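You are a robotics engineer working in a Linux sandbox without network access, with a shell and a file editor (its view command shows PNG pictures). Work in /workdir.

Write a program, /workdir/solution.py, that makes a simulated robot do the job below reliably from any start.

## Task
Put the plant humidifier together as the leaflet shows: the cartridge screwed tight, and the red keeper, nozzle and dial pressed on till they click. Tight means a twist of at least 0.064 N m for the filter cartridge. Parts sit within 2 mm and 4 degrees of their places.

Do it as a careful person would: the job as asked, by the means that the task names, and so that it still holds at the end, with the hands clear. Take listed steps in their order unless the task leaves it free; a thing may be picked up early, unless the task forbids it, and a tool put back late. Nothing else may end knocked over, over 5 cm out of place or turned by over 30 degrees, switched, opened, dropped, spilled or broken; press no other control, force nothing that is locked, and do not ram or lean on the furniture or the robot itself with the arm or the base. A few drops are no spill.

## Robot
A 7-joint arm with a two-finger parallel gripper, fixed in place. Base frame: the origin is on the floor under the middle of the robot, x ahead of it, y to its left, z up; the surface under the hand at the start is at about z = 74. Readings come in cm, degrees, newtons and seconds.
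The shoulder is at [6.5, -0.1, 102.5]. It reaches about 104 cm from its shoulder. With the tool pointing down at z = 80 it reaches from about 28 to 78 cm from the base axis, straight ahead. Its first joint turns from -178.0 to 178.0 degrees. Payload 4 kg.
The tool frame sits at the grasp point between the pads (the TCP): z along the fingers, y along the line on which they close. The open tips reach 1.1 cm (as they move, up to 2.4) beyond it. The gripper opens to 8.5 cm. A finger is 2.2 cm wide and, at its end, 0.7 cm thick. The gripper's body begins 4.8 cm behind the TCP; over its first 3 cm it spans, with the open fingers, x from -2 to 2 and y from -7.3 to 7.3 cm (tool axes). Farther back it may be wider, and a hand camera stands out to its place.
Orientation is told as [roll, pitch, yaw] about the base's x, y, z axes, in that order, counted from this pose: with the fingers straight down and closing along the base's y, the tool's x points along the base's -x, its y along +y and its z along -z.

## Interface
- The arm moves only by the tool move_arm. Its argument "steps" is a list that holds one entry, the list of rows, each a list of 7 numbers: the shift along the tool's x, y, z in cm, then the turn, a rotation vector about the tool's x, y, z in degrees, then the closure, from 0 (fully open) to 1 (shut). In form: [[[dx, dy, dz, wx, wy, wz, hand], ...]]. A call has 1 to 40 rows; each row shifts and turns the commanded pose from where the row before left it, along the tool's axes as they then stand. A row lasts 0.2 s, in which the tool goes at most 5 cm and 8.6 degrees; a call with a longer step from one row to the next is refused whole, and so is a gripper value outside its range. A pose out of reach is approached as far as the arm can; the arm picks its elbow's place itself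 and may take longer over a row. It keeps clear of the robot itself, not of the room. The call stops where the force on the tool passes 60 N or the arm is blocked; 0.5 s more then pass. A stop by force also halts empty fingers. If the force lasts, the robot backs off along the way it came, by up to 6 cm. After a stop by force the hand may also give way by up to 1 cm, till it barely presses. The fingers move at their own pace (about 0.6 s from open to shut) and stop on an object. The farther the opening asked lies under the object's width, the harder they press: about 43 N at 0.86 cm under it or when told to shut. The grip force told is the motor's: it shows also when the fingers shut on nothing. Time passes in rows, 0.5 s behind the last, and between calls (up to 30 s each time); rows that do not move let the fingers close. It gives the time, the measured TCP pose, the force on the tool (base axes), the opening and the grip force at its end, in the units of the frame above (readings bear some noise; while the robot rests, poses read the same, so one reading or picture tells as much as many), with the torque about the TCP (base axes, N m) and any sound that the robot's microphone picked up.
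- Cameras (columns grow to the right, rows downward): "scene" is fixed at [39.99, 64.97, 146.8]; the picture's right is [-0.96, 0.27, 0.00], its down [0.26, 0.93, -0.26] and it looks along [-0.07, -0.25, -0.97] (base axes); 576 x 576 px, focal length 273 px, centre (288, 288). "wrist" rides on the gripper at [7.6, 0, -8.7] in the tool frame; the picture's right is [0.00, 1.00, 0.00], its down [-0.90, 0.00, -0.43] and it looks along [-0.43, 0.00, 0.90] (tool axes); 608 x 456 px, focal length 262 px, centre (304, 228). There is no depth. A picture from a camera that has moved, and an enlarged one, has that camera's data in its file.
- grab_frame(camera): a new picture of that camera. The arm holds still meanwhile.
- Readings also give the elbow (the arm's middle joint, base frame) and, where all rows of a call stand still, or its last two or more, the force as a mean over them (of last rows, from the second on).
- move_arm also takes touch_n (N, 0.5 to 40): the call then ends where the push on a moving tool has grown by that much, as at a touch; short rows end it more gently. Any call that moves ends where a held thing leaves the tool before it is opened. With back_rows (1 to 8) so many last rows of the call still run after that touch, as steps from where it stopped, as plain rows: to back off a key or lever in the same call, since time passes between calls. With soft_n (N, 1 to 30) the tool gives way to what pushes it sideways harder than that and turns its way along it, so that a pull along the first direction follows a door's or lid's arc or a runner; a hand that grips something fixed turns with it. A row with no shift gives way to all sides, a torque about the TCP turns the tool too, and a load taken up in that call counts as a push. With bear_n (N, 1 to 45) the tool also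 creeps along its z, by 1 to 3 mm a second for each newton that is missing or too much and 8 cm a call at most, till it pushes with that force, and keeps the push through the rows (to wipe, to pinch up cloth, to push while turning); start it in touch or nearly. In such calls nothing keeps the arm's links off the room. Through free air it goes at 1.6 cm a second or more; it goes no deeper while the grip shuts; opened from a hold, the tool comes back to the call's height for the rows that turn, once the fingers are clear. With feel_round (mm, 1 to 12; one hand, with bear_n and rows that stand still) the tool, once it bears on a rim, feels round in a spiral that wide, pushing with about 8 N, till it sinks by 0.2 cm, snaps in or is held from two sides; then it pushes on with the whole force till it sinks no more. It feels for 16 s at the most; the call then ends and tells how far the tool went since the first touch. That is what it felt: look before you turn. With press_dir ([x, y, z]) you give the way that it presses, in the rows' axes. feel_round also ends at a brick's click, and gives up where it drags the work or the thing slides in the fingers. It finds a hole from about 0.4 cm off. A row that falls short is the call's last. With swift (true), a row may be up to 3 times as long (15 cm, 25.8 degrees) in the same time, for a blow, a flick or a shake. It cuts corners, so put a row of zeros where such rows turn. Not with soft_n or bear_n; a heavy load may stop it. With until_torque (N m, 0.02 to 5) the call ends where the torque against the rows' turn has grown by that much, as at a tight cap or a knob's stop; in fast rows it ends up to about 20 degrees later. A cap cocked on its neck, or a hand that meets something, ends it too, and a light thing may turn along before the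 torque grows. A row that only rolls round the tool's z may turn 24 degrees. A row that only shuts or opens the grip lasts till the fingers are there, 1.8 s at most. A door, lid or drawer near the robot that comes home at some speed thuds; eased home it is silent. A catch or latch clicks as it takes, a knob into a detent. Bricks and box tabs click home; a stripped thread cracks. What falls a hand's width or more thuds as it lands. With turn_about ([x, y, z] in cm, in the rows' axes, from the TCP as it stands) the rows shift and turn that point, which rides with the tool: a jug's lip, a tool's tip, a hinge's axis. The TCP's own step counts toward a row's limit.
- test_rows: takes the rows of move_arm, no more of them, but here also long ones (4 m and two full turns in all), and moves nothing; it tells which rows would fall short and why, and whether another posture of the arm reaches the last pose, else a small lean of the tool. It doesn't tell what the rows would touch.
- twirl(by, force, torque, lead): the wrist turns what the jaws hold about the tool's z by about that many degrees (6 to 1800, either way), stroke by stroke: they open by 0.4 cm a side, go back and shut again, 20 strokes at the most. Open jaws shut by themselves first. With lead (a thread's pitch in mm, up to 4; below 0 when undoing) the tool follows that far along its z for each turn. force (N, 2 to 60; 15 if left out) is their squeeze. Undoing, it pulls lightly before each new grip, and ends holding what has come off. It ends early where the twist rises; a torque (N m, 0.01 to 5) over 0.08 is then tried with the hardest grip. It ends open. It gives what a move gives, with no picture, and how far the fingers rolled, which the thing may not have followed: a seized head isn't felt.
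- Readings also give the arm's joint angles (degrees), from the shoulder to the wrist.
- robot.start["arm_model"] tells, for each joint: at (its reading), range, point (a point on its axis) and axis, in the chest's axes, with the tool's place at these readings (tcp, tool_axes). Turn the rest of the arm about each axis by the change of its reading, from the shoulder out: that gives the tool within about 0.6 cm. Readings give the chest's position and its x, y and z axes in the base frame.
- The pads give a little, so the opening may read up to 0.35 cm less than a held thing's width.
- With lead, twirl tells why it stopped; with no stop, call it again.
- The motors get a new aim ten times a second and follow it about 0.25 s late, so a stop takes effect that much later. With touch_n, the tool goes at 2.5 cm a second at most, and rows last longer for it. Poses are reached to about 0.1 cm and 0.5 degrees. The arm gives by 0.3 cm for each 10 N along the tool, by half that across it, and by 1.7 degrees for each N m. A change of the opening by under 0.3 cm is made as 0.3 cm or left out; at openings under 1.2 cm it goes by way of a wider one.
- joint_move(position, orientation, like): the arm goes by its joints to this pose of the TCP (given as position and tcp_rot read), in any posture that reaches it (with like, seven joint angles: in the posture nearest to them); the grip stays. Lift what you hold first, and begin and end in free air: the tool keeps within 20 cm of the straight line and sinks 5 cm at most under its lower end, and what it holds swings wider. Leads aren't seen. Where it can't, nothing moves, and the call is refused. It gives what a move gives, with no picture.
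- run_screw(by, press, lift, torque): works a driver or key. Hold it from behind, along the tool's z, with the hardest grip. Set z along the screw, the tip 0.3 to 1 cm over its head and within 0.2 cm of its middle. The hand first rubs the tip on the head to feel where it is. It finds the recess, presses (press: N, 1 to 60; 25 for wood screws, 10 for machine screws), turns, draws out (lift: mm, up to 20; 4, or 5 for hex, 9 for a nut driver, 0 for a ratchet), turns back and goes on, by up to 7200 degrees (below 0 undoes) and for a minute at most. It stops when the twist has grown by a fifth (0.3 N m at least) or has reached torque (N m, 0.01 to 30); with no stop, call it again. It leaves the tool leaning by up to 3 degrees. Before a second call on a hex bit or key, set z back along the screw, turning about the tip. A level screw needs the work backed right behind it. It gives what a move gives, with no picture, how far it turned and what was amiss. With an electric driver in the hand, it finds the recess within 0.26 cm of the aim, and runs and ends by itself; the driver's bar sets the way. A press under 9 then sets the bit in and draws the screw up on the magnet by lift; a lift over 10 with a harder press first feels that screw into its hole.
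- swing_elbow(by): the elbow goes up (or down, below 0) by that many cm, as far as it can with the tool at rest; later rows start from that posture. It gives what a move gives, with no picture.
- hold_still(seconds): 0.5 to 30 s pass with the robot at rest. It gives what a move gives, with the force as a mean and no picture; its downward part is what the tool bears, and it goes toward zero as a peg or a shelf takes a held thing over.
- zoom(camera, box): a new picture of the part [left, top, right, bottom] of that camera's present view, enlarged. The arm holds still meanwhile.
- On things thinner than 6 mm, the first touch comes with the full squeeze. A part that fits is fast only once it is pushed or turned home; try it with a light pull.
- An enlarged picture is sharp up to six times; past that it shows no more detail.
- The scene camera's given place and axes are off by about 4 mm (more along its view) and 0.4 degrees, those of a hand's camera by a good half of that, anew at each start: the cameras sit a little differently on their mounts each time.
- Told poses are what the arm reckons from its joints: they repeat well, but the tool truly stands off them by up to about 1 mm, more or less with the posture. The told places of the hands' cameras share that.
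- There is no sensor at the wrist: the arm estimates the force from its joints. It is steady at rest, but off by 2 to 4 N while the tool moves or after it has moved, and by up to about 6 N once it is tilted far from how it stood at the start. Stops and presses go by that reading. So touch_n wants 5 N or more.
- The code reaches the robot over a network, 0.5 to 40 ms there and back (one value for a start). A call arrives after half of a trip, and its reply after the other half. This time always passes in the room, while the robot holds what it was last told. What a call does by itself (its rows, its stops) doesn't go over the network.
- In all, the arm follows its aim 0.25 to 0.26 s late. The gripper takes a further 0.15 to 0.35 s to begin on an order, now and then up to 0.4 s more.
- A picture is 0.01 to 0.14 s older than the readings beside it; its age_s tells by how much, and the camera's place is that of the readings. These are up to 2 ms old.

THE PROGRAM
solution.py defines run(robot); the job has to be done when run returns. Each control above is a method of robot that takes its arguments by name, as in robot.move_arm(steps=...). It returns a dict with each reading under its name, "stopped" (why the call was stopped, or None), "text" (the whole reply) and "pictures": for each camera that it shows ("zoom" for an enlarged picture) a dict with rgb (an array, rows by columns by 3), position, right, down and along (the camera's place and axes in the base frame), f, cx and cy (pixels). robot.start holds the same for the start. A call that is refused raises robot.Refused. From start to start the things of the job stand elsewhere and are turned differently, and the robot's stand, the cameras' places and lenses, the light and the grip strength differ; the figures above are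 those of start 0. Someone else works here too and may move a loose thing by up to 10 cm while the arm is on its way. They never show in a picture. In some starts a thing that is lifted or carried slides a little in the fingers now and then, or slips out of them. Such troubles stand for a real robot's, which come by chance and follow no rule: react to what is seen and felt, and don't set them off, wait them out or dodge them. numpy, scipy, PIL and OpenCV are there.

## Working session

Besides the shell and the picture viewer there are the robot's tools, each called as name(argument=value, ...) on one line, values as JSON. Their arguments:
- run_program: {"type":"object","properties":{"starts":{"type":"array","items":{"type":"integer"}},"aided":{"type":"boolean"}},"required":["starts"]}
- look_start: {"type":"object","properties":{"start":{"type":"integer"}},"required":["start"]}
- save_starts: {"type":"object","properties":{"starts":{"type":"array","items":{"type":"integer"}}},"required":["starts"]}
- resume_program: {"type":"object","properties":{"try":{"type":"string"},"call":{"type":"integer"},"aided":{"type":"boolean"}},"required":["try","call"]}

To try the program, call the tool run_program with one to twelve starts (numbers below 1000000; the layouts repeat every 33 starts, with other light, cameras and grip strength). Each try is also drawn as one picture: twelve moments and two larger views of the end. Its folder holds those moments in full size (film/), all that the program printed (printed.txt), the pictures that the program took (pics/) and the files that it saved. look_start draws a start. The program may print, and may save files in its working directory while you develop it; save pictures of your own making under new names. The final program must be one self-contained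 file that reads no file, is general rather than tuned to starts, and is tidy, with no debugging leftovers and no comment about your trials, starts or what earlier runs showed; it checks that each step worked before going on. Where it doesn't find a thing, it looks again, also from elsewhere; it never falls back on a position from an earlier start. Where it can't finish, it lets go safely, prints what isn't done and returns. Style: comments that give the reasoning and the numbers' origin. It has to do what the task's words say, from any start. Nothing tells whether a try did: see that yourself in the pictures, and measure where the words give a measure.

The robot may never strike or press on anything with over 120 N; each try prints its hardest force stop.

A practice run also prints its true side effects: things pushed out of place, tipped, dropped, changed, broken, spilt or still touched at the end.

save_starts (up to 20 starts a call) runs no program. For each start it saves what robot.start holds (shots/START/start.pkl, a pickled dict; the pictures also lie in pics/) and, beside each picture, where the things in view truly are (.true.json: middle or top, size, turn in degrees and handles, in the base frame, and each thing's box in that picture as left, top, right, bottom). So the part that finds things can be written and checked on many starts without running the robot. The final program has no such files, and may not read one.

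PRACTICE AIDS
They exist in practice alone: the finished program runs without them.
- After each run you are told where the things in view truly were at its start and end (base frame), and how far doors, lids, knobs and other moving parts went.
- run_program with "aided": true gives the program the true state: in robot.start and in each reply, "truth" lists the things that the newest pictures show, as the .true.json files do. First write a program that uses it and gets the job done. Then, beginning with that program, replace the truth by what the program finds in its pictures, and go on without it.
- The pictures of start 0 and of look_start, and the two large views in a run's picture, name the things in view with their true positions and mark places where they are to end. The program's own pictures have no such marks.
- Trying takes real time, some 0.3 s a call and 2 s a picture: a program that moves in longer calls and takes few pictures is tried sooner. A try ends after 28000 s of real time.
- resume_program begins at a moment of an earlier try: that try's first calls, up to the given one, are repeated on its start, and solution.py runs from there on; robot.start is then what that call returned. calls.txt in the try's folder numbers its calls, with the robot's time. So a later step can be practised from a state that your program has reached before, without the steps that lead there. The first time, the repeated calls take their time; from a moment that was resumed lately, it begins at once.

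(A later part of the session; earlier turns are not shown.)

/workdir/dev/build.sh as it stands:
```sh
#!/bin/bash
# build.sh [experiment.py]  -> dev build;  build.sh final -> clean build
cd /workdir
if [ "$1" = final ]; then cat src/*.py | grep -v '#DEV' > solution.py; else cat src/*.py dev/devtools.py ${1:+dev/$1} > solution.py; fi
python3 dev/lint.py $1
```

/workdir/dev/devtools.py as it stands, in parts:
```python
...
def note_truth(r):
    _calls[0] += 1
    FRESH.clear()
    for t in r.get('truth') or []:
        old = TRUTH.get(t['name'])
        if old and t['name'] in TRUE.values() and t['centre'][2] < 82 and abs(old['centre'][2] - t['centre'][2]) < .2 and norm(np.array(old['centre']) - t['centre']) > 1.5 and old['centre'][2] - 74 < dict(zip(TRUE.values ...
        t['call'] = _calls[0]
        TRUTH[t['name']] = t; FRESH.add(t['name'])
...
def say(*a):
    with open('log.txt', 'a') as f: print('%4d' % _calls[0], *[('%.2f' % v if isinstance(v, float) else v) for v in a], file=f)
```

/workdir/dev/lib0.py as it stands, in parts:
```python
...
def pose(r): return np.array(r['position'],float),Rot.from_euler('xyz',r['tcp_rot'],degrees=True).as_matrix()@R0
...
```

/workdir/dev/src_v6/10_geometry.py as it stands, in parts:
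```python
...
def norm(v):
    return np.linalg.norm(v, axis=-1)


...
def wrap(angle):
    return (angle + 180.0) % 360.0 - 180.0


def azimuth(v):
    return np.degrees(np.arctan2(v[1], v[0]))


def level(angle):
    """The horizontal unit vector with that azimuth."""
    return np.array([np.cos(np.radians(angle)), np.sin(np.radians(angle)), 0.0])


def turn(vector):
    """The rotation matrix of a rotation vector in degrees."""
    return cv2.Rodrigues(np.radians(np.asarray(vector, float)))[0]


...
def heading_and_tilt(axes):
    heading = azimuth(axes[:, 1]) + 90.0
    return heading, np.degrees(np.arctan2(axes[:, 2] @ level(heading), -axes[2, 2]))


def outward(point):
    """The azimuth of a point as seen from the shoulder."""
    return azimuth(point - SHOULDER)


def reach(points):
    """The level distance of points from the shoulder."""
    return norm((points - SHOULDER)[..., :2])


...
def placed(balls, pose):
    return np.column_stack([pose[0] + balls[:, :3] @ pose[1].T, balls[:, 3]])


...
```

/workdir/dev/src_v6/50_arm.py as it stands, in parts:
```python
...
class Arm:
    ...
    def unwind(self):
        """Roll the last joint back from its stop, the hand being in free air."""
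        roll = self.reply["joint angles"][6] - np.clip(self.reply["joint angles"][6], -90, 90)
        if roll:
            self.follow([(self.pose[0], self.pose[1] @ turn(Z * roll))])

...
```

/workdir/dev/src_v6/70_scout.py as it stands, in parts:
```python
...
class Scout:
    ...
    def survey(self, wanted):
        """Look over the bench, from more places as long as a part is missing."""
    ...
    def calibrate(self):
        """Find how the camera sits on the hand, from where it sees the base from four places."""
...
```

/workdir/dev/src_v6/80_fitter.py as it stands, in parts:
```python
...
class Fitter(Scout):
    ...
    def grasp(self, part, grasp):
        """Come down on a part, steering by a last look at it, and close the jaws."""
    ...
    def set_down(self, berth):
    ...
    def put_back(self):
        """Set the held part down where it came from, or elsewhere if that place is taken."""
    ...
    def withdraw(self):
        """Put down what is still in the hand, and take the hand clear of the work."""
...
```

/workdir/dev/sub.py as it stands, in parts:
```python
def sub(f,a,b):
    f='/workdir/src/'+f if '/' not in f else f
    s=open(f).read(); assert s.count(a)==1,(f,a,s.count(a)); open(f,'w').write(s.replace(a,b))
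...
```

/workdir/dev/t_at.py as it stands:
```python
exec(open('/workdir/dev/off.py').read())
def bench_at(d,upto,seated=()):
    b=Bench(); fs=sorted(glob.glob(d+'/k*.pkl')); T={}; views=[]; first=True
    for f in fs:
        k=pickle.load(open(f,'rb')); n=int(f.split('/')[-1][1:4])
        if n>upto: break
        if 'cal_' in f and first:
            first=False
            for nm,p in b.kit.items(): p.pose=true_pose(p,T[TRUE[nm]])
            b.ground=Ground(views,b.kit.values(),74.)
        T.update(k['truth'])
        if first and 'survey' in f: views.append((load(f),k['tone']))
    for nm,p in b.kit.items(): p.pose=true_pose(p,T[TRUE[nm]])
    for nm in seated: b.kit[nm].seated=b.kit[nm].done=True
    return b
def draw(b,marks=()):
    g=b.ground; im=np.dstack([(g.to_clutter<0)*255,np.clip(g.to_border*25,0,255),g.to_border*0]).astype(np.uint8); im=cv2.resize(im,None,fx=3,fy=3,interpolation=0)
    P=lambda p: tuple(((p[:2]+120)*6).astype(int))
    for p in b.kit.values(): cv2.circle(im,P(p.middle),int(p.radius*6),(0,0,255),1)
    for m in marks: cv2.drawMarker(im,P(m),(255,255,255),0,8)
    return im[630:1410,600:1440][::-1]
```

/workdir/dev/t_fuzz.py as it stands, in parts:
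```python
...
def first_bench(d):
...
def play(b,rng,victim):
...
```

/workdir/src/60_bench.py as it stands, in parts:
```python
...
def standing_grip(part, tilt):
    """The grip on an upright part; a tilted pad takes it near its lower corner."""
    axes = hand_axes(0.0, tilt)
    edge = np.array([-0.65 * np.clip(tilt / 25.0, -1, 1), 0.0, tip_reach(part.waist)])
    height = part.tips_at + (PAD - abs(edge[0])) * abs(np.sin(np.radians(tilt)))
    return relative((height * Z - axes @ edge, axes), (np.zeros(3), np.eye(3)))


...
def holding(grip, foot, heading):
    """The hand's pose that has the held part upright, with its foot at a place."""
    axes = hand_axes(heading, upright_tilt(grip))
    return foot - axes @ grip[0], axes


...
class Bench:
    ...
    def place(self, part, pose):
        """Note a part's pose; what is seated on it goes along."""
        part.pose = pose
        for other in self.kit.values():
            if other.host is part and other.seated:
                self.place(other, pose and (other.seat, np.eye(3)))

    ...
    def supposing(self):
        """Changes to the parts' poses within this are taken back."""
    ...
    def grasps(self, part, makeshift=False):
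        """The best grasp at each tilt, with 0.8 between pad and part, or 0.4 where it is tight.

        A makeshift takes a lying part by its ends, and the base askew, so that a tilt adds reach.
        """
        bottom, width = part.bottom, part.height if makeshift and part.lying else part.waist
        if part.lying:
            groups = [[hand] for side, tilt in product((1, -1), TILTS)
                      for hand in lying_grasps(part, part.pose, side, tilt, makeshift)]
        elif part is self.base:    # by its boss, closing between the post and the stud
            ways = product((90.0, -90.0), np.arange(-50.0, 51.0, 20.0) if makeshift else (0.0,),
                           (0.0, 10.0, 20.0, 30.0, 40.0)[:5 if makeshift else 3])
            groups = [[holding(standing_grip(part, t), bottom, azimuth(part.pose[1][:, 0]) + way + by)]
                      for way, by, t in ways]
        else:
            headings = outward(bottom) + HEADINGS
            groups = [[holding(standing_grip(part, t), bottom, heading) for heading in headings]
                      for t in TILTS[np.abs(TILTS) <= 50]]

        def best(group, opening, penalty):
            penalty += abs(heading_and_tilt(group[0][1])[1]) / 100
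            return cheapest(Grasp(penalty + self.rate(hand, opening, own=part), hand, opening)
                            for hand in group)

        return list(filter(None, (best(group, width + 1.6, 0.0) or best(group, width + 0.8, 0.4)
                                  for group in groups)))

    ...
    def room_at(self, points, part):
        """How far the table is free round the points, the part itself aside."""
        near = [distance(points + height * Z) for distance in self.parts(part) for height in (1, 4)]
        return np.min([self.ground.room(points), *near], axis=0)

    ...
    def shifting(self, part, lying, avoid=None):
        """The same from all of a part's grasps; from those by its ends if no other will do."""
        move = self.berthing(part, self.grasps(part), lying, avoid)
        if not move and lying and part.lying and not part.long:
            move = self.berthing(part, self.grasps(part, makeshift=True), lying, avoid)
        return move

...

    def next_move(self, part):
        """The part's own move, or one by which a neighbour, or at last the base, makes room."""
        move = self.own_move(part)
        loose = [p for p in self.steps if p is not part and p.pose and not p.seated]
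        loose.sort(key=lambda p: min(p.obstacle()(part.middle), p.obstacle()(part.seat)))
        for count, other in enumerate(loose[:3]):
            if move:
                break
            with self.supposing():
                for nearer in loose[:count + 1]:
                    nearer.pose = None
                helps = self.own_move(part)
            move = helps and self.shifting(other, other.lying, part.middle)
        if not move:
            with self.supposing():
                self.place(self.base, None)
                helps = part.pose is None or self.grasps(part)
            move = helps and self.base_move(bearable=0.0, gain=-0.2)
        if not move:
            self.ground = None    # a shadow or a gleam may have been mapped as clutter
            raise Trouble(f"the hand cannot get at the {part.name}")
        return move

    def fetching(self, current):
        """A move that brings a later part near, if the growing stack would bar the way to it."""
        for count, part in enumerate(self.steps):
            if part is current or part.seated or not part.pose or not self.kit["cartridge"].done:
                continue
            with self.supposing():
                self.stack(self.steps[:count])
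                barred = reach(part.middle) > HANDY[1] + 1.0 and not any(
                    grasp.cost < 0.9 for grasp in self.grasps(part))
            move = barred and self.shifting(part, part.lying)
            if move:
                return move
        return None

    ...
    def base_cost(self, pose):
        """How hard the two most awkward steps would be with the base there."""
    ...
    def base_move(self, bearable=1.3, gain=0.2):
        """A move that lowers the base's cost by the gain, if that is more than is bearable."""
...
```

```bash
cd /workdir && cat > dev/t_basefuzz.py <<'EOF'
import sys; argv=sys.argv; sys.argv=argv[:1]
exec(open('/workdir/dev/t_fuzz.py').read().split("if __name__")[0])
for d in argv[2:]:
    b=first_bench(d); poses={n:p.pose for n,p in b.kit.items()}; ground=b.ground
    for j,off in enumerate([0,-45,45,-100,100,180]):
        rng=np.random.default_rng([int(argv[1]),j,int(d.split('start')[1])])
        for n,p in b.kit.items(): p.pose=poses[n]; p.seated=p.done=False
        b.ground=ground; p=b.base
        for far in (10,9,8,7,6,5):
            dd=far*level(outward(p.pose[0])+off+rng.uniform(-20,20)); pose=(p.pose[0]+dd,turn(Z*rng.uniform(-15,15))@p.pose[1])
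            pts=placed(p.balls,pose)[:,:3]*[1,1,0]+74*Z
            if b.room_at(pts,p).min()>1.0: b.place(p,pose); break
        else: continue
        r0=reach(pose[0]); t=time.time()
        try: r=' '.join(play(b,rng,None))
        except Trouble as e: r='FAIL %s | %s'%(e,{n:(round(reach(p.middle)),round(norm((p.middle-b.base.pose[0])[:2]))) for n,p in b.kit.items() if p.pose and not p.seated and b.base.pose})
        print(d[5:],j,'r=%.0f'%r0,r,'%.0fs'%(time.time()-t),flush=True)
EOF
ls -d runs/039_* runs/040_* runs/041_* | head -33 > /tmp/dirs; ls $(head -1 /tmp/dirs)/k*.pkl | head -2
(OMP_NUM_THREADS=1 python3 dev/t_basefuzz.py 1 $(sed -n '1~2p' /tmp/dirs) > /tmp/bf1.txt 2>&1 &) ; OMP_NUM_THREADS=1 timeout 570 python3 dev/t_basefuzz.py 1 $(sed -n '2~2p' /tmp/dirs) > /tmp/bf2.txt 2>&1; cat /tmp/bf1.txt /tmp/bf2.txt | wc -l; grep -h "FAIL\|Error" /tmp/bf1.txt /tmp/bf2.txt; cat /tmp/bf1.txt /tmp/bf2.txt | sort -t= -k2 -n -r | head -12
```

```text
runs/039_start131/k001_survey.pkl
runs/039_start131/k002_measure_base.pkl
120
040_start150 0 r=65 FAIL the hand cannot get at the dial | {'base': (65, 0), 'dial': (72, 8)} 15s
040_start151 0 r=79 base> cart> 9s
040_start151 1 r=78 base> cart> 10s
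041_start154 2 r=76 base> cart> cart> 11s
041_start154 0 r=76 base> cart> cart> 13s
040_start151 2 r=76 base> cart> 9s
040_start143 0 r=76 base> cart> 9s
039_start136 1 r=76 base> cart> cart> 10s
040_start149 0 r=75 base> cart> 10s
040_start143 2 r=75 base> cart> 9s
040_start143 1 r=75 base> cart> cart> 11s
039_start136 2 r=75 base> cart> cart> 9s
039_start136 0 r=75 base> cart> cart> 10s
```

```bash
cd /workdir && OMP_NUM_THREADS=1 timeout 500 python3 dev/t_basefuzz.py 1 $(sed -n '2~2p' /tmp/dirs | tail -6) > /tmp/bf3.txt 2>&1; sleep 30; pgrep -f basefuzz; cat /tmp/bf[123].txt | wc -l; grep -h "FAIL\|Error" /tmp/bf[123].txt
cat > /tmp/t1.py <<'EOF'
import sys; sys.argv=sys.argv[:1]
exec(open('/workdir/dev/t_fuzz.py').read().split("if __name__")[0])
d='runs/040_start150'; b=first_bench(d); j=0; off=0
rng=np.random.default_rng([1,j,150]); p=b.base
for far in (10,9,8,7,6,5):
    dd=far*level(outward(p.pose[0])+off+rng.uniform(-20,20)); pose=(p.pose[0]+dd,turn(Z*rng.uniform(-15,15))@p.pose[1])
    pts=placed(p.balls,pose)[:,:3]*[1,1,0]+74*Z
    if b.room_at(pts,p).min()>1.0: b.place(p,pose); break
print({n:(round(reach(p.middle)),round(outward(p.middle))) for n,p in b.kit.items()})
print('base cost',b.base_cost(b.base.pose),'dial grasps',[round(g.cost,2) for g in b.grasps(b.kit['dial'])], b.shifting(b.kit['dial'],False), b.base_move(0,-.2))
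EOF
python3 /tmp/t1.py
```

```text
174
040_start150 0 r=65 FAIL the hand cannot get at the dial | {'base': (65, 0), 'dial': (72, 8)} 15s
041_start159 0 r=68 FAIL the hand cannot get at the dial | {'base': (68, 0), 'dial': (71, 3)} 14s
{'base': (65, 46), 'float ring': (49, 33), 'keeper': (40, 45), 'cartridge': (44, 65), 'tank': (63, 65), 'pipe': (72, 33), 'lid': (59, 31), 'nozzle': (47, 23), 'dial': (72, 45)}
base cost 1.143252401027366 dial grasps [] None Move(cost=np.float64(0.258061092813066), part=<__main__.Part object at 0x7fc81ce45940>, grasp=Grasp(cost=np.float64(0.2073987184427633), hand=(array([50.84, 46.39, 80.03]), array([[-0.73,  0.69,  0.  ],
       [ 0.69,  0.73,  0.  ],
       [ 0.  ,  0.  , -1.  ]])), opening=3.8000000000000003), berth=Berth(spot=array([43.52, 40.9 , 74.  ]), heading=np.float64(92.46907023010804), quarters=0))
```

```bash
cd /workdir && python3 - <<'EOF'
exec(open('dev/sub.py').read())
sub('60_bench.py','''            ways = product((90.0, -90.0), np.arange(-50.0, 51.0, 20.0) if makeshift else (0.0,),
                           (0.0, 10.0, 20.0, 30.0, 40.0)[:5 if makeshift else 3])
            groups = [[holding(standing_grip(part, t), bottom, azimuth(part.pose[1][:, 0]) + way + by)]
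                      for way, by, t in ways]
''','''            skews, tilts = (range(-50, 51, 20), (10, 20, 30)) if makeshift else ([0], (0, 10, 20))
            groups = [[holding(standing_grip(part, t), bottom, azimuth(side * across) + skew)]
                      for side, skew, t in product((1, -1), skews, tilts)]
''')
sub('60_bench.py','''        elif part is self.base:    # by its boss, closing between the post and the stud
''','''        elif part is self.base:    # by its boss, closing between the post and the stud
            across = part.pose[1][:, 1]
''')
sub('60_bench.py','''        if not move:
            with self.supposing():
                self.place(self.base, None)
                helps = part.pose is None or self.grasps(part)
            move = helps and self.base_move(bearable=0.0, gain=-0.2)
        if not move:
''','''        move = move or self.giving_way(part)
        if not move:
''')
sub('60_bench.py','''    def next_move(self, part):
''','''    def giving_way(self, part):
        """A move of the base, if the hand could get at a part without it."""
        with self.supposing():
            self.place(self.base, None)
            helps = part.pose is None or self.grasps(part)
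        return helps and self.base_move(bearable=0.0, gain=-0.2)

    def next_move(self, part):
''')
sub('60_bench.py','''            move = barred and self.shifting(part, part.lying)
            if move:
''','''            if not barred:
                continue
            move = self.shifting(part, part.lying) if self.grasps(part) else self.giving_way(part)
            if move:
''')
EOF
python3 dev/t_211.py | grep -c Move; OMP_NUM_THREADS=1 python3 dev/t_basefuzz.py 1 runs/040_start150 runs/040_start151; dev/build.sh
```

```text
2
040_start150 0 r=65 cart> cart> base> 13s
040_start150 1 r=63 cart> cart> dial> 10s
040_start150 2 r=60 cart> cart> 10s
040_start150 4 r=54 base> cart> cart> 12s
040_start151 0 r=79 base> cart> 9s
040_start151 1 r=78 base> cart> 9s
040_start151 2 r=76 base> cart> 9s
040_start151 3 r=68 cart> 8s
040_start151 4 r=66 cart> cart> 9s
040_start151 5 r=62 cart> cart> 11s
NO ATTR view __dict__ 2266
```

```bash
cd /workdir && python3 - <<'EOF'
exec(open('dev/sub.py').read())
sub('60_bench.py','''            if not barred:
                continue
            move = self.shifting(part, part.lying) if self.grasps(part) else self.giving_way(part)
''','''            move = barred and (self.shifting(part, part.lying)
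                               or not self.grasps(part) and self.giving_way(part))
''')
EOF
dev/build.sh; cat dev/lg.sh
```

```text
NO ATTR view __dict__ 2265
#!/bin/bash
# lg.sh dir : log without routine measures
grep -v "measure #.*sup 0.[5-9].*tilt [0-9]*$\|sup 0.[012].*REJECT\|  cal #" $1/log.txt | sed 's/np.float64//g; s/array//; s/ fill None//; s/  */ /g' | cut -c1-${2:-170}
```

run_program(starts=[211], aided=true)

```text
start 211: the program ran to its end; ended at 927 s after 568 calls; force stops 0; side effects: none; picture: runs/043_start211/film.png
truly, at the start (base frame, cm): humidifier base middle [55.7, 37.1, 77.0], turned -57.0 degrees; float ring middle [45.8, 22.0, 74.7], turned 175.0 degrees; humidifier tank middle [37.0, 52.2, 79.0], turned -116.0 degrees; mist pipe middle [79.6, 33.8, 81.5], turned 151.0 degrees; tank lid middle [67.8, 26.3, 75.4], turned 133.0 degrees; filter cartridge middle [32.8, 34.1, 75.3], turned -134.0 degrees; mist nozzle middle [64.3, 15.0, 75.3], turned -150.0 degrees; mist dial middle [44.4, 41.4, 74.9], turned 32.0 degrees; heat sink middle [20.6, 58.5, 75.5], turned 135.0 degrees; thumb knob middle [33.0, 62.4, 75.3], turned 135.0 degrees; heat sink middle [26.1, 64.0, 75.5], turned 135.0 degrees; light module middle [12.3, 57.8, 74.9], turned 135.0 degrees; lamp shade middle [31.4, 69.6, 76.2], turned 135.0 degrees; thumb knob middle [38.3, 67.7, 75.3], turned 135.0 degrees
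truly, at the end (base frame, cm): humidifier base middle [55.8, 37.5, 77.0], turned -64.0 degrees; humidifier tank middle [57.9, 38.5, 83.4], turned -140.0 degrees; mist pipe middle [57.9, 38.5, 84.9], turned 134.0 degrees; tank lid middle [57.9, 38.5, 89.1], turned 145.0 degrees; mist nozzle middle [57.9, 38.5, 92.8], turned -129.0 degrees; mist dial middle [50.0, 34.8, 77.8], turned 98.0 degrees; heat sink middle [20.6, 58.5, 75.5], turned 135.0 degrees; thumb knob middle [33.0, 62.4, 75.3], turned 135.0 degrees; light module middle [12.3, 57.8, 74.9], turned 135.0 degrees; heat sink middle [26.1, 64.0, 75.5], turned 135.0 degrees
At the keeper: the keeper slipped out of the fingers.
The humidifier is put together.
```

```bash
cd /workdir && ls dev/; sed -n 1,45p src/50_arm.py; sed -n 60,110p runs/042_start211/calls.txt | tr '\n' ';'
```

```text
build.sh
cal0.pkl
dev_v6.py
devtools.py
dims.pkl
e1.py
e10.py
e11.py
e12.py
e13.py
e2.py
e3.py
e4.py
e5.py
e6.py
e7.py
e8.py
e9.py
final_v1.py
final_v2.py
final_v3.py
find.pkl
g1.py
g2.py
g3.py
geo.py
k.py
lg.sh
lib0.py
lint.py
m1.py
m2.py
m3.py
m4.py
m5.py
m6.py
m7.py
m8.py
mont.py
off.py
seq.py
show.py
show2.py
src_v1
src_v2
src_v3
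src_v4
src_v5
src_v6
sub.py
t_211.py
t_aim.py
t_at.py
t_basefuzz.py
t_box.py
t_box2.py
t_carry.py
t_col.py
t_det.py
t_dims.py
t_drops.py
t_enter.py
t_find.py
t_find2.py
t_fit.py
t_fit2.py
t_fuzz.py
t_fuzz2.py
t_fuzz3.py
t_gerr.py
t_grip.py
t_grip2.py
t_grip3.py
t_hand.py
t_ik.py
t_low.py
t_lying.py
t_lying2.py
t_maps.py
t_meas.py
t_mount.py
t_ms.py
t_pipe.py
t_plan.py
t_s.py
t_sight.py
t_slide.py
t_slips.py
t_tone.py
t_tone2.py
t_twirl.py
tr.py


# --------------------------------------------------------------------------
# The robot
# --------------------------------------------------------------------------

TOUCH = 7.0    # N; a touch that is sought. The reading is off by up to 4 while the arm moves.
BUMP = 11.0    # N; a touch that should not be


class Arm:
    """The robot's controls in terms of poses, with its latest readings."""

    def __init__(self, robot):
        self.robot = robot
        self.mount = (CAMERA_AT, CAMERA_AXES)    # the wrist camera in the tool frame
        self.lens = {k: robot.start["pictures"]["wrist"][k] for k in ("f", "cx", "cy")}
        self.clicked = False
        self.note(robot.start)
        self.asked, self.unloaded = self.width, self.force

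    def note(self, reply):
        self.reply, self.width = reply, reply["grip_width"]
        self.force = np.array(reply["ft_force"])
        axes = Rotation.from_euler("xyz", reply["tcp_rot"], degrees=True).as_matrix() @ ROT_ZERO
        self.pose = np.array(reply["position"]), axes
        self.clicked |= bool(re.search(r"heard:.*(snap|click)", reply["text"]))
        log_reply(reply)  #DEV

    def call(self, control, **arguments):
        """Run a control; gives the reason if it was stopped."""
        log_call(control, arguments)  #DEV
        try:
            self.note(getattr(self.robot, control)(**arguments))
        except self.robot.Refused as refusal:
            raise Trouble(f"{control} was refused: {refusal}") from refusal
        return self.reply["stopped"]

    def follow(self, poses, **options):
        """Move through the poses, one row each unless that is too long, and let the arm settle."""
        legs = zip([self.pose, *poses], poses)
        poses = [pose for a, b in legs for pose in poses_along(a, b, 4.5, 8.0)]    # limits: 5, 8.6
        closure = float(np.clip(1.0 - self.asked / WIDEST, 0.0, 1.0))
        rows = [[*map(float, relative(a, b)[0]), *map(float, turn_between(a[1], b[1])), closure]
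                for a, b in zip([self.pose, *poses], poses)]
60 92.2 s move_arm;61 93.4 s hold_still;62 93.4 s zoom;63 98.2 s move_arm;64 99.4 s hold_still;65 100.6 s swing_elbow;66 101.8 s hold_still;67 101.8 s zoom;68 108.0 s move_arm;69 109.2 s hold_still;70 110.5 s swing_elbow;71 111.7 s hold_still;72 111.7 s zoom;73 121.2 s move_arm;74 122.5 s hold_still;75 123.6 s swing_elbow;76 124.8 s hold_still;77 124.8 s grab_frame;78 125.0 s zoom;79 125.6 s zoom;80 125.8 s zoom;81 125.9 s zoom;82 126.2 s zoom;83 126.5 s zoom;84 126.8 s zoom;85 127.2 s zoom;86 129.9 s move_arm;87 131.1 s hold_still;88 134.9 s move_arm;89 136.1 s hold_still;90 136.1 s grab_frame;91 146.2 s move_arm;92 147.4 s hold_still;93 147.4 s grab_frame;94 147.5 s zoom;95 148.4 s move_arm;96 149.6 s hold_still;97 152.1 s move_arm;98 153.3 s hold_still;99 155.0 s move_arm;100 156.2 s hold_still;101 162.6 s move_arm;102 163.8 s hold_still;103 166.2 s move_arm;104 167.4 s hold_still;105 167.4 s zoom;106 167.8 s zoom;107 169.5 s move_arm;108 170.7 s hold_still;109 172.8 s move_arm;110 174.0 s hold_still;
```

```bash
cd /workdir && cat > dev/e14.py <<'EOF'

_run = run
def run(robot):
    pics = robot.start.setdefault("pictures", {})
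    pics.update(robot.grab_frame(camera="scene")["pictures"]); pics.update(robot.grab_frame(camera="wrist")["pictures"])
    _run(robot)
EOF
dev/build.sh e14.py
```

```text
NO ATTR view __dict__ 2265
```

resume_program(try="042_start211", call=77, aided=true)

```text
start 211: the program ran to its end; ended at 1040 s after 569 calls; force stops 0; side effects: none; picture: runs/044_start211/film.png
truly, at the start (base frame, cm): humidifier base middle [55.7, 37.1, 77.0], turned -57.0 degrees; float ring middle [45.8, 22.0, 74.7], turned 175.0 degrees; humidifier tank middle [37.0, 52.2, 79.0], turned -116.0 degrees; mist pipe middle [79.6, 33.8, 81.5], turned 151.0 degrees; tank lid middle [67.8, 26.3, 75.4], turned 133.0 degrees; filter cartridge middle [32.8, 34.1, 75.3], turned -134.0 degrees; mist nozzle middle [64.3, 15.0, 75.3], turned -150.0 degrees; mist dial middle [44.4, 41.4, 74.9], turned 32.0 degrees; heat sink middle [20.6, 58.5, 75.5], turned 135.0 degrees; thumb knob middle [33.0, 62.4, 75.3], turned 135.0 degrees; heat sink middle [26.1, 64.0, 75.5], turned 135.0 degrees; light module middle [12.3, 57.8, 74.9], turned 135.0 degrees; lamp shade middle [31.4, 69.6, 76.2], turned 135.0 degrees; thumb knob middle [38.3, 67.7, 75.3], turned 135.0 degrees
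truly, at the end (base frame, cm): humidifier base middle [48.8, 32.7, 77.0], turned -103.0 degrees; humidifier tank middle [51.1, 32.1, 83.4], turned -142.0 degrees; mist pipe middle [51.1, 32.1, 84.9], turned 114.0 degrees; tank lid middle [51.0, 32.1, 89.1], turned 145.0 degrees; mist nozzle middle [51.1, 32.1, 92.8], turned -131.0 degrees; mist dial middle [42.6, 34.2, 77.8], turned 87.0 degrees; heat sink middle [20.6, 58.5, 75.5], turned 135.0 degrees; light module middle [12.3, 57.8, 74.9], turned 135.0 degrees; thumb knob middle [33.0, 62.4, 75.3], turned 135.0 degrees; heat sink middle [26.1, 64.0, 75.5], turned 135.0 degrees
The humidifier is put together.
```

```bash
cd /workdir && dev/lg.sh runs/044_start211 | grep -A14 "move base" | head -40
```

```text
 55 move base 0.35 tilt 10.00 [51.23 32.17 73.97]
 70 took base 2.18 32.80 miss [-0.02 0.01 -0.06]
 72 across 16 [ 48. 41. 20. 94. -20. 38. 11.] off [ 13. 1. 20. 0. -21. 2. 17.]
 75 grip #30 base sup 0.82 moved [0.06 0.02 0.02] turn 0.0 ERR [ 0.03 -0.03 -0.04] ang 0 tilt 0
 79 set down base [-0.01 0.04 -0. ] drop 0.00 load -0.90
 86 station 33.52 41.96 0.43 missing []
 94 move float ring 0.42 tilt -5.00 None
 98 across 8 [40. 25. 16. 79. -5. 82. 19.] off [10. 0. 16. 1. -6. 0. 5.]
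 113 took float ring 2.21 34.60 miss [0.06 0.01 0.04]
 113 peek 2 0 0
 115 way 10 3 top 10 miss [-0.07 -0.01 0. ]
 118 grip #43 float ring sup 0.88 moved [ 0.02 -0. 0.02] turn 0.2 ERR [0.01 0.04 0.02] ang 0 tilt 0
 121 way 4 2 top 10 miss [-0.03 0.05 -0.01]
 124 grip #45 float ring sup 0.88 moved [0. 0. 0.] turn 0.1 ERR [ 0.06 0.01 -0.05] ang 0 tilt 0
 128 above [0.02 0.01 0.41]
```

```bash
cd /workdir && cat > dev/e15.py <<'EOF'

_g = Bench.grasps
def _grasps(self, part, makeshift=False):
    if part is not self.base: return _g(self, part, makeshift)
    gs = _g(self, part, True)
    skew = lambda g: 90 - abs(90 - abs(wrap(heading_and_tilt(g.hand[1])[0] - azimuth(part.pose[1][:, 1]))))
    return [g for g in gs if heading_and_tilt(g.hand[1])[1] > self.want[0] and skew(g) > self.want[1]] or gs
Bench.grasps = _grasps
def run(robot):
    f = Fitter(robot); note_truth(robot.start); f.arm.unwind()
    wants = [(25, 45), (15, 45), (25, 25)]
    for i in range(7):
        try:
            if f.held: f.put_back()
            f.survey(f.base)
            if not f.calibrated:
                f.calibrate(); f.survey(f.base)
            if not wants: break
            f.bench.want = wants[0]; f.bench.unrest = 0.5
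            move = f.bench.base_move(0.0, -1.0)
            say('move base', move.cost, heading_and_tilt(move.grasp.hand[1]), move.berth.spot)
            f.grasp(f.base, move.grasp); f.set_down(move.berth); wants.pop(0)
        except Exception as e:
            print('trouble', repr(e)); say('TROUBLE', e)
    f.withdraw()
EOF
dev/build.sh e15.py
```

```text
NO ATTR view __dict__ 2265
```

run_program(starts=[100,104,109,117], aided=true)

```text
start 100: the program ran to its end; ended at 326 s after 227 calls; force stops 0; side effects: none; picture: runs/045_start100/film.png
truly, at the start (base frame, cm): humidifier base middle [54.2, 38.2, 77.0], turned 134.0 degrees; float ring middle [37.1, 37.4, 74.7], turned 131.0 degrees; humidifier tank middle [41.9, 45.9, 79.0], turned 146.0 degrees; mist pipe middle [75.5, 35.0, 81.5], turned 138.0 degrees; tank lid middle [59.0, 18.2, 75.4], turned -127.0 degrees; float keeper middle [43.3, 58.5, 74.7], turned 51.0 degrees; filter cartridge middle [35.2, 27.2, 75.3], turned -109.0 degrees; mist nozzle middle [62.4, 32.3, 75.3], turned 160.0 degrees; mist dial middle [51.4, 23.4, 74.9], turned 137.0 degrees; heat sink middle [13.5, 58.5, 75.5], turned 135.0 degrees; light module middle [5.2, 57.8, 74.9], turned 135.0 degrees; heat sink middle [19.0, 64.0, 75.5], turned 135.0 degrees; thumb knob middle [26.0, 62.4, 75.3], turned 135.0 degrees; lamp shade middle [24.3, 69.6, 76.2], turned 135.0 degrees; pot saucer middle [-2.5, 69.7, 75.7], turned -45.0 degrees; thumb knob middle [31.3, 67.7, 75.3], turned 135.0 degrees
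truly, at the end (base frame, cm): humidifier base middle [49.7, 33.1, 77.0], turned -69.0 degrees; float ring middle [37.1, 37.4, 74.7], turned 131.0 degrees; humidifier tank middle [41.9, 45.9, 79.0], turned 146.0 degrees; mist pipe middle [75.5, 35.0, 81.5], turned 138.0 degrees; tank lid middle [59.0, 18.2, 75.4], turned -127.0 degrees; filter cartridge middle [35.2, 27.2, 75.3], turned -109.0 degrees; mist nozzle middle [62.4, 32.3, 75.3], turned 160.0 degrees; mist dial middle [51.4, 23.4, 74.9], turned 137.0 degrees
trouble Trouble('the base slipped out of the fingers')

start 104: the program ran to its end; ended at 291 s after 203 calls; force stops 0; side effects: none; picture: runs/045_start104/film.png
truly, at the start (base frame, cm): humidifier base middle [52.4, 40.1, 77.0], turned -38.0 degrees; float ring middle [55.9, 15.6, 74.7], turned -54.0 degrees; humidifier tank middle [39.9, 58.1, 79.0], turned 28.0 degrees; mist pipe middle [69.9, 38.6, 81.5], turned 165.0 degrees; tank lid middle [62.1, 29.2, 75.4], turned 133.0 degrees; float keeper middle [37.5, 34.5, 74.7], turned -150.0 degrees; filter cartridge middle [42.9, 28.6, 75.3], turned -168.0 degrees; mist nozzle middle [53.7, 23.9, 75.3], turned -70.0 degrees; mist dial middle [28.9, 52.3, 74.9], turned 93.0 degrees; white name label middle [78.5, 11.3, 78.7], turned -45.0 degrees
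truly, at the end (base frame, cm): humidifier base middle [44.0, 40.9, 77.0], turned -106.0 degrees; float ring middle [55.9, 15.6, 74.7], turned -54.0 degrees; humidifier tank middle [39.9, 58.1, 79.0], turned 28.0 degrees; mist pipe middle [69.9, 38.6, 81.5], turned 165.0 degrees; tank lid middle [62.1, 29.2, 75.4], turned 133.0 degrees; float keeper middle [37.5, 34.5, 74.7], turned -150.0 degrees; filter cartridge middle [42.9, 28.6, 75.3], turned -168.0 degrees; mist nozzle middle [53.7, 23.9, 75.3], turned -70.0 degrees; mist dial middle [28.9, 52.3, 74.9], turned 93.0 degrees
trouble Trouble('the base is not where it was')

start 109: the program ran to its end; ended at 296 s after 190 calls; force stops 0; side effects: none; picture: runs/045_start109/film.png
truly, at the start (base frame, cm): humidifier base middle [48.0, 44.6, 77.0], turned -36.0 degrees; float ring middle [33.3, 40.6, 74.7], turned -15.0 degrees; humidifier tank middle [36.8, 61.7, 79.0], turned -117.0 degrees; mist pipe middle [69.4, 35.0, 81.5], turned 104.0 degrees; tank lid middle [59.9, 26.6, 75.4], turned -63.0 degrees; float keeper middle [47.5, 23.5, 74.7], turned -151.0 degrees; filter cartridge middle [56.7, 37.4, 75.3], turned -140.0 degrees; mist nozzle middle [63.6, 43.2, 75.3], turned -164.0 degrees; mist dial middle [37.4, 35.1, 74.9], turned 161.0 degrees; white name label middle [75.0, 14.8, 78.7], turned -45.0 degrees; purple name label middle [79.2, 19.1, 78.7], turned -45.0 degrees; label holder middle [77.1, 17.0, 75.5], turned -45.0 degrees
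truly, at the end (base frame, cm): humidifier base middle [45.1, 41.4, 77.0], turned 8.0 degrees; float ring middle [33.3, 40.6, 74.7], turned -15.0 degrees; humidifier tank middle [36.8, 61.7, 79.0], turned -117.0 degrees; mist pipe middle [69.4, 35.0, 81.5], turned 104.0 degrees; tank lid middle [59.9, 26.6, 75.4], turned -63.0 degrees; float keeper middle [47.5, 23.5, 74.7], turned -151.0 degrees; filter cartridge middle [56.7, 37.4, 75.3], turned -140.0 degrees; mist nozzle middle [63.6, 43.2, 75.3], turned -164.0 degrees; mist dial middle [37.4, 35.1, 74.9], turned 161.0 degrees

start 117: the program ran to its end; ended at 255 s after 176 calls; force stops 0; side effects: none; picture: runs/045_start117/film.png
truly, at the start (base frame, cm): humidifier base middle [42.1, 37.6, 77.0], turned -42.0 degrees; float ring middle [47.3, 26.6, 74.7], turned 48.0 degrees; humidifier tank middle [32.5, 57.2, 79.0], turned -46.0 degrees; mist pipe middle [66.4, 39.8, 81.5], turned 170.0 degrees; tank lid middle [56.2, 30.1, 75.4], turned 130.0 degrees; float keeper middle [34.4, 28.7, 74.7], turned -34.0 degrees; filter cartridge middle [25.0, 40.2, 75.3], turned 69.0 degrees; mist nozzle middle [49.4, 18.2, 75.3], turned 90.0 degrees; mist dial middle [57.1, 51.2, 74.9], turned 9.0 degrees; thumb knob middle [22.4, 66.0, 75.3], turned 135.0 degrees; heat sink middle [10.0, 62.0, 75.5], turned 135.0 degrees; heat sink middle [15.5, 67.5, 75.5], turned 135.0 degrees
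truly, at the end (base frame, cm): humidifier base middle [39.0, 38.7, 77.0], turned -87.0 degrees; float ring middle [47.3, 26.6, 74.7], turned 48.0 degrees; humidifier tank middle [32.5, 57.2, 79.0], turned -46.0 degrees; mist pipe middle [66.4, 39.8, 81.5], turned 170.0 degrees; tank lid middle [56.2, 30.1, 75.4], turned 130.0 degrees; float keeper middle [34.4, 28.7, 74.7], turned -34.0 degrees; filter cartridge middle [25.0, 40.2, 75.3], turned 69.0 degrees; mist nozzle middle [49.4, 18.2, 75.3], turned 90.0 degrees; mist dial middle [57.1, 51.2, 74.9], turned 9.0 degrees
```

```bash
cd /workdir && for s in 100 104 109 117; do echo == $s; dev/lg.sh runs/045_start$s | grep "move base\|grip #\|set down\|TROUBLE"; done; grep -h "slipped" runs/0[234]*/printed.txt | sed 's/.*: the //' | sort | uniq -c
```

```text
== 100
 60 move base 1.66 ((3.920545598018549), (29.999999999999996)) [50.56 33.08 73.99]
 79 TROUBLE the base slipped out of the fingers
 93 move base 2.04 ((83.86826458475014), (29.999999999999996)) [50.55 33.09 73.99]
 117 grip #43 base sup 0.75 moved [ 0.03 0.05 -0. ] turn -0.0 ERR [0.06 0.02 0.12] ang -1 tilt 3
 121 set down base [-0.01 -0.03 0.07] drop 0.00 load 0.00
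 137 move base 1.39 ((12.96996072584085), (20.0)) [51.8 33.94 73.99]
 159 grip #56 base sup 0.76 moved [0.04 0.02 0.02] turn 0.0 ERR [ 0. -0.01 0.12] ang -0 tilt 1
 163 set down base [-0. 0.03 0.07] drop 0.00 load 0.60
 180 move base 1.51 ((125.89918172478605), (29.999999999999996)) [51.8 33.94 73.99]
 204 grip #69 base sup 0.80 moved [ 0.01 -0.02 0. ] turn -0.0 ERR [ 0.03 -0.05 -0. ] ang 0 tilt 0
 208 set down base [-0.02 0.03 0. ] drop 0.00 load 1.60
== 104
 42 TROUBLE the base is not where it was
 85 move base 1.60 ((13.034332758431134), (29.999999999999996)) [46.24 40.37 73.99]
 105 grip #44 base sup 0.82 moved [-0.03 0.01 0.02] turn -0.0 ERR [ 0.03 -0.02 0.03] ang -0 tilt 0
 109 set down base [-0.01 -0.01 0.04] drop 0.00 load 2.40
 126 move base 1.21 ((-55.487166048907454), (20.000000000000004)) [46.44 40.17 73.99]
 144 grip #57 base sup 0.80 moved [-0.03 0.02 0.02] turn 0.0 ERR [0.02 0. 0.06] ang -0 tilt 0
 148 set down base [ 0.04 -0.02 0.06] drop 0.00 load 1.50
 163 move base 1.27 ((-55.0999272216375), (29.999999999999996)) [46.44 40.17 73.99]
 181 grip #70 base sup 0.83 moved [-0.05 0.03 0.01] turn 0.0 ERR [ 0.03 -0.03 -0.03] ang -0 tilt 0
 185 set down base [0.03 0.01 0.03] drop 0.00 load 1.70
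== 109
 55 move base 1.55 ((94.08246830976233), (29.999999999999996)) [45.91 42.78 73.9 ]
 79 grip #30 base sup 0.81 moved [0.01 0.01 0.06] turn 0.0 ERR [ 0. -0.06 0.02] ang 0 tilt 0
 83 set down base [ 0.04 -0.03 0.08] drop 0.00 load 1.80
 100 move base 1.11 ((131.76962557159973), (20.0)) [44.67 43.9 73.9 ]
 122 grip #43 base sup 0.66 moved [-0.02 -0.01 0.06] turn -0.0 ERR [-0.04 -0.06 0.11] ang -1 tilt 6
 126 set down base [ 0.01 -0.01 0.07] drop 0.00 load 0.10
 141 move base 1.56 ((14.115490615752464), (29.999999999999996)) [44.69 43.88 73.9 ]
 163 grip #56 base sup 0.60 moved [-0.16 0.17 0.07] turn -0.0 ERR [ 0.02 -0.02 0.39] ang -4 tilt 13
 169 set down base [-0. -0.02 0.07] drop 0.00 load 1.20
== 117
 53 move base 2.11 ((8.286201960348833), (29.999999999999996)) [43.35 39. 73.98]
 73 grip #30 base sup 0.83 moved [0. 0.02 0.02] turn 0.0 ERR [-0.07 -0.06 0.05] ang -0 tilt 1
 77 set down base [0.04 0.02 0.04] drop 0.00 load 2.60
 99 move base 1.40 ((155.84116235096292), (20.0)) [42.36 39.92 73.98]
 119 grip #44 base sup 0.82 moved [ 0. -0.06 0.01] turn -0.0 ERR [-0.05 -0.04 -0.02] ang 0 tilt 0
 123 set down base [-0.02 0.04 0.03] drop 0.00 load -0.90
 138 move base 1.64 ((-52.892818633496745), (29.999999999999993)) [41.33 38.84 73.98]
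 156 grip #57 base sup 0.83 moved [ 0.04 -0.01 0. ] turn -0.0 ERR [-0.03 0.06 0.04] ang 0 tilt 0
 160 set down base [-0.02 -0.01 0.05] drop 0.00 load -0.60
     11 base slipped out of the fingers.
     11 cartridge slipped out of the fingers.
     17 dial slipped out of the fingers.
     15 float ring slipped out of the fingers.
     20 keeper slipped out of the fingers.
     12 lid slipped out of the fingers.
     14 nozzle slipped out of the fingers.
     14 pipe slipped out of the fingers.
      8 tank slipped out of the fingers.
      1 trouble Trouble('the base slipped out of the fingers')
```

```bash
cd /workdir && dev/build.sh final; cp solution.py dev/final_v4.py; cp -r src dev/src_v7; wc -l solution.py; awk 'length>100' solution.py | wc -l; grep -n "DEV\|say(\|truth\|open(" solution.py | head; diff dev/final_v3.py solution.py
```

```text
unused local radius circle
unused local z circle
unused local middle lining
unused local half_sizes lining
unused local points lambda
unused local pose edges
unused local eye edges
unused local hull __init__
unused local tone showing
unused local seen showing
unused local pixels showing
unused local rim fringe
unused local closure follow
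unused local edge lying_grasps
unused local skipped parts
unused local balls rate
unused local across grasps
unused local headings grasps
unused local centre fan
unused local foot best_fit
unused local axes best_fit
unused local span fitted
unused local bottom measure
unused local middle measure
unused globals set()
unused members {'likeness', 'best', 'pose_at', 'moved', 'fitted', 'merit'}
long lines []
2216 solution.py
0
1210,1212c1210,1215
<     def grasps(self, part, by_ends=False):
<         """The best grasp at each tilt, with 0.8 between pad and part, or 0.4 where it is tight."""
<         bottom, width = part.bottom, part.height if by_ends else part.waist
---
>     def grasps(self, part, makeshift=False):
>         """The best grasp at each tilt, with 0.8 between pad and part, or 0.4 where it is tight.
> 
>         A makeshift takes a lying part by its ends, and the base askew, so that a tilt adds reach.
>         """
>         bottom, width = part.bottom, part.height if makeshift and part.lying else part.waist
1215c1218
<                       for hand in lying_grasps(part, part.pose, side, tilt, by_ends)]
---
>                       for hand in lying_grasps(part, part.pose, side, tilt, makeshift)]
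1217,1218c1220,1223
<             groups = [[holding(standing_grip(part, t), bottom, azimuth(side * part.pose[1][:, 1]))]
<                       for side in (1, -1) for t in (0.0, 10.0, 20.0)]
---
>             across = part.pose[1][:, 1]
>             skews, tilts = (range(-50, 51, 20), (10, 20, 30)) if makeshift else ([0], (0, 10, 20))
>             groups = [[holding(standing_grip(part, t), bottom, azimuth(side * across) + skew)]
>                       for side, skew, t in product((1, -1), skews, tilts)]
1321c1326
<             move = self.berthing(part, self.grasps(part, by_ends=True), lying, avoid)
---
>             move = self.berthing(part, self.grasps(part, makeshift=True), lying, avoid)
1339a1345,1351
>     def giving_way(self, part):
>         """A move of the base, if the hand could get at a part without it."""
>         with self.supposing():
>             self.place(self.base, None)
>             helps = part.pose is None or self.grasps(part)
>         return helps and self.base_move(bearable=0.0, gain=-0.2)
> 
1353,1357c1365
<         if not move:
<             with self.supposing():
<                 self.place(self.base, None)
<                 helps = part.pose is None or self.grasps(part)
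<             move = helps and self.base_move(bearable=0.0, gain=-0.2)
---
>         move = move or self.giving_way(part)
1372c1380,1381
<             move = barred and self.shifting(part, part.lying)
---
>             move = barred and (self.shifting(part, part.lying)
>                                or not self.grasps(part) and self.giving_way(part))
1415c1424
<         grasps = self.grasps(base)
---
>         grasps = self.grasps(base) or self.grasps(base, makeshift=True)
```

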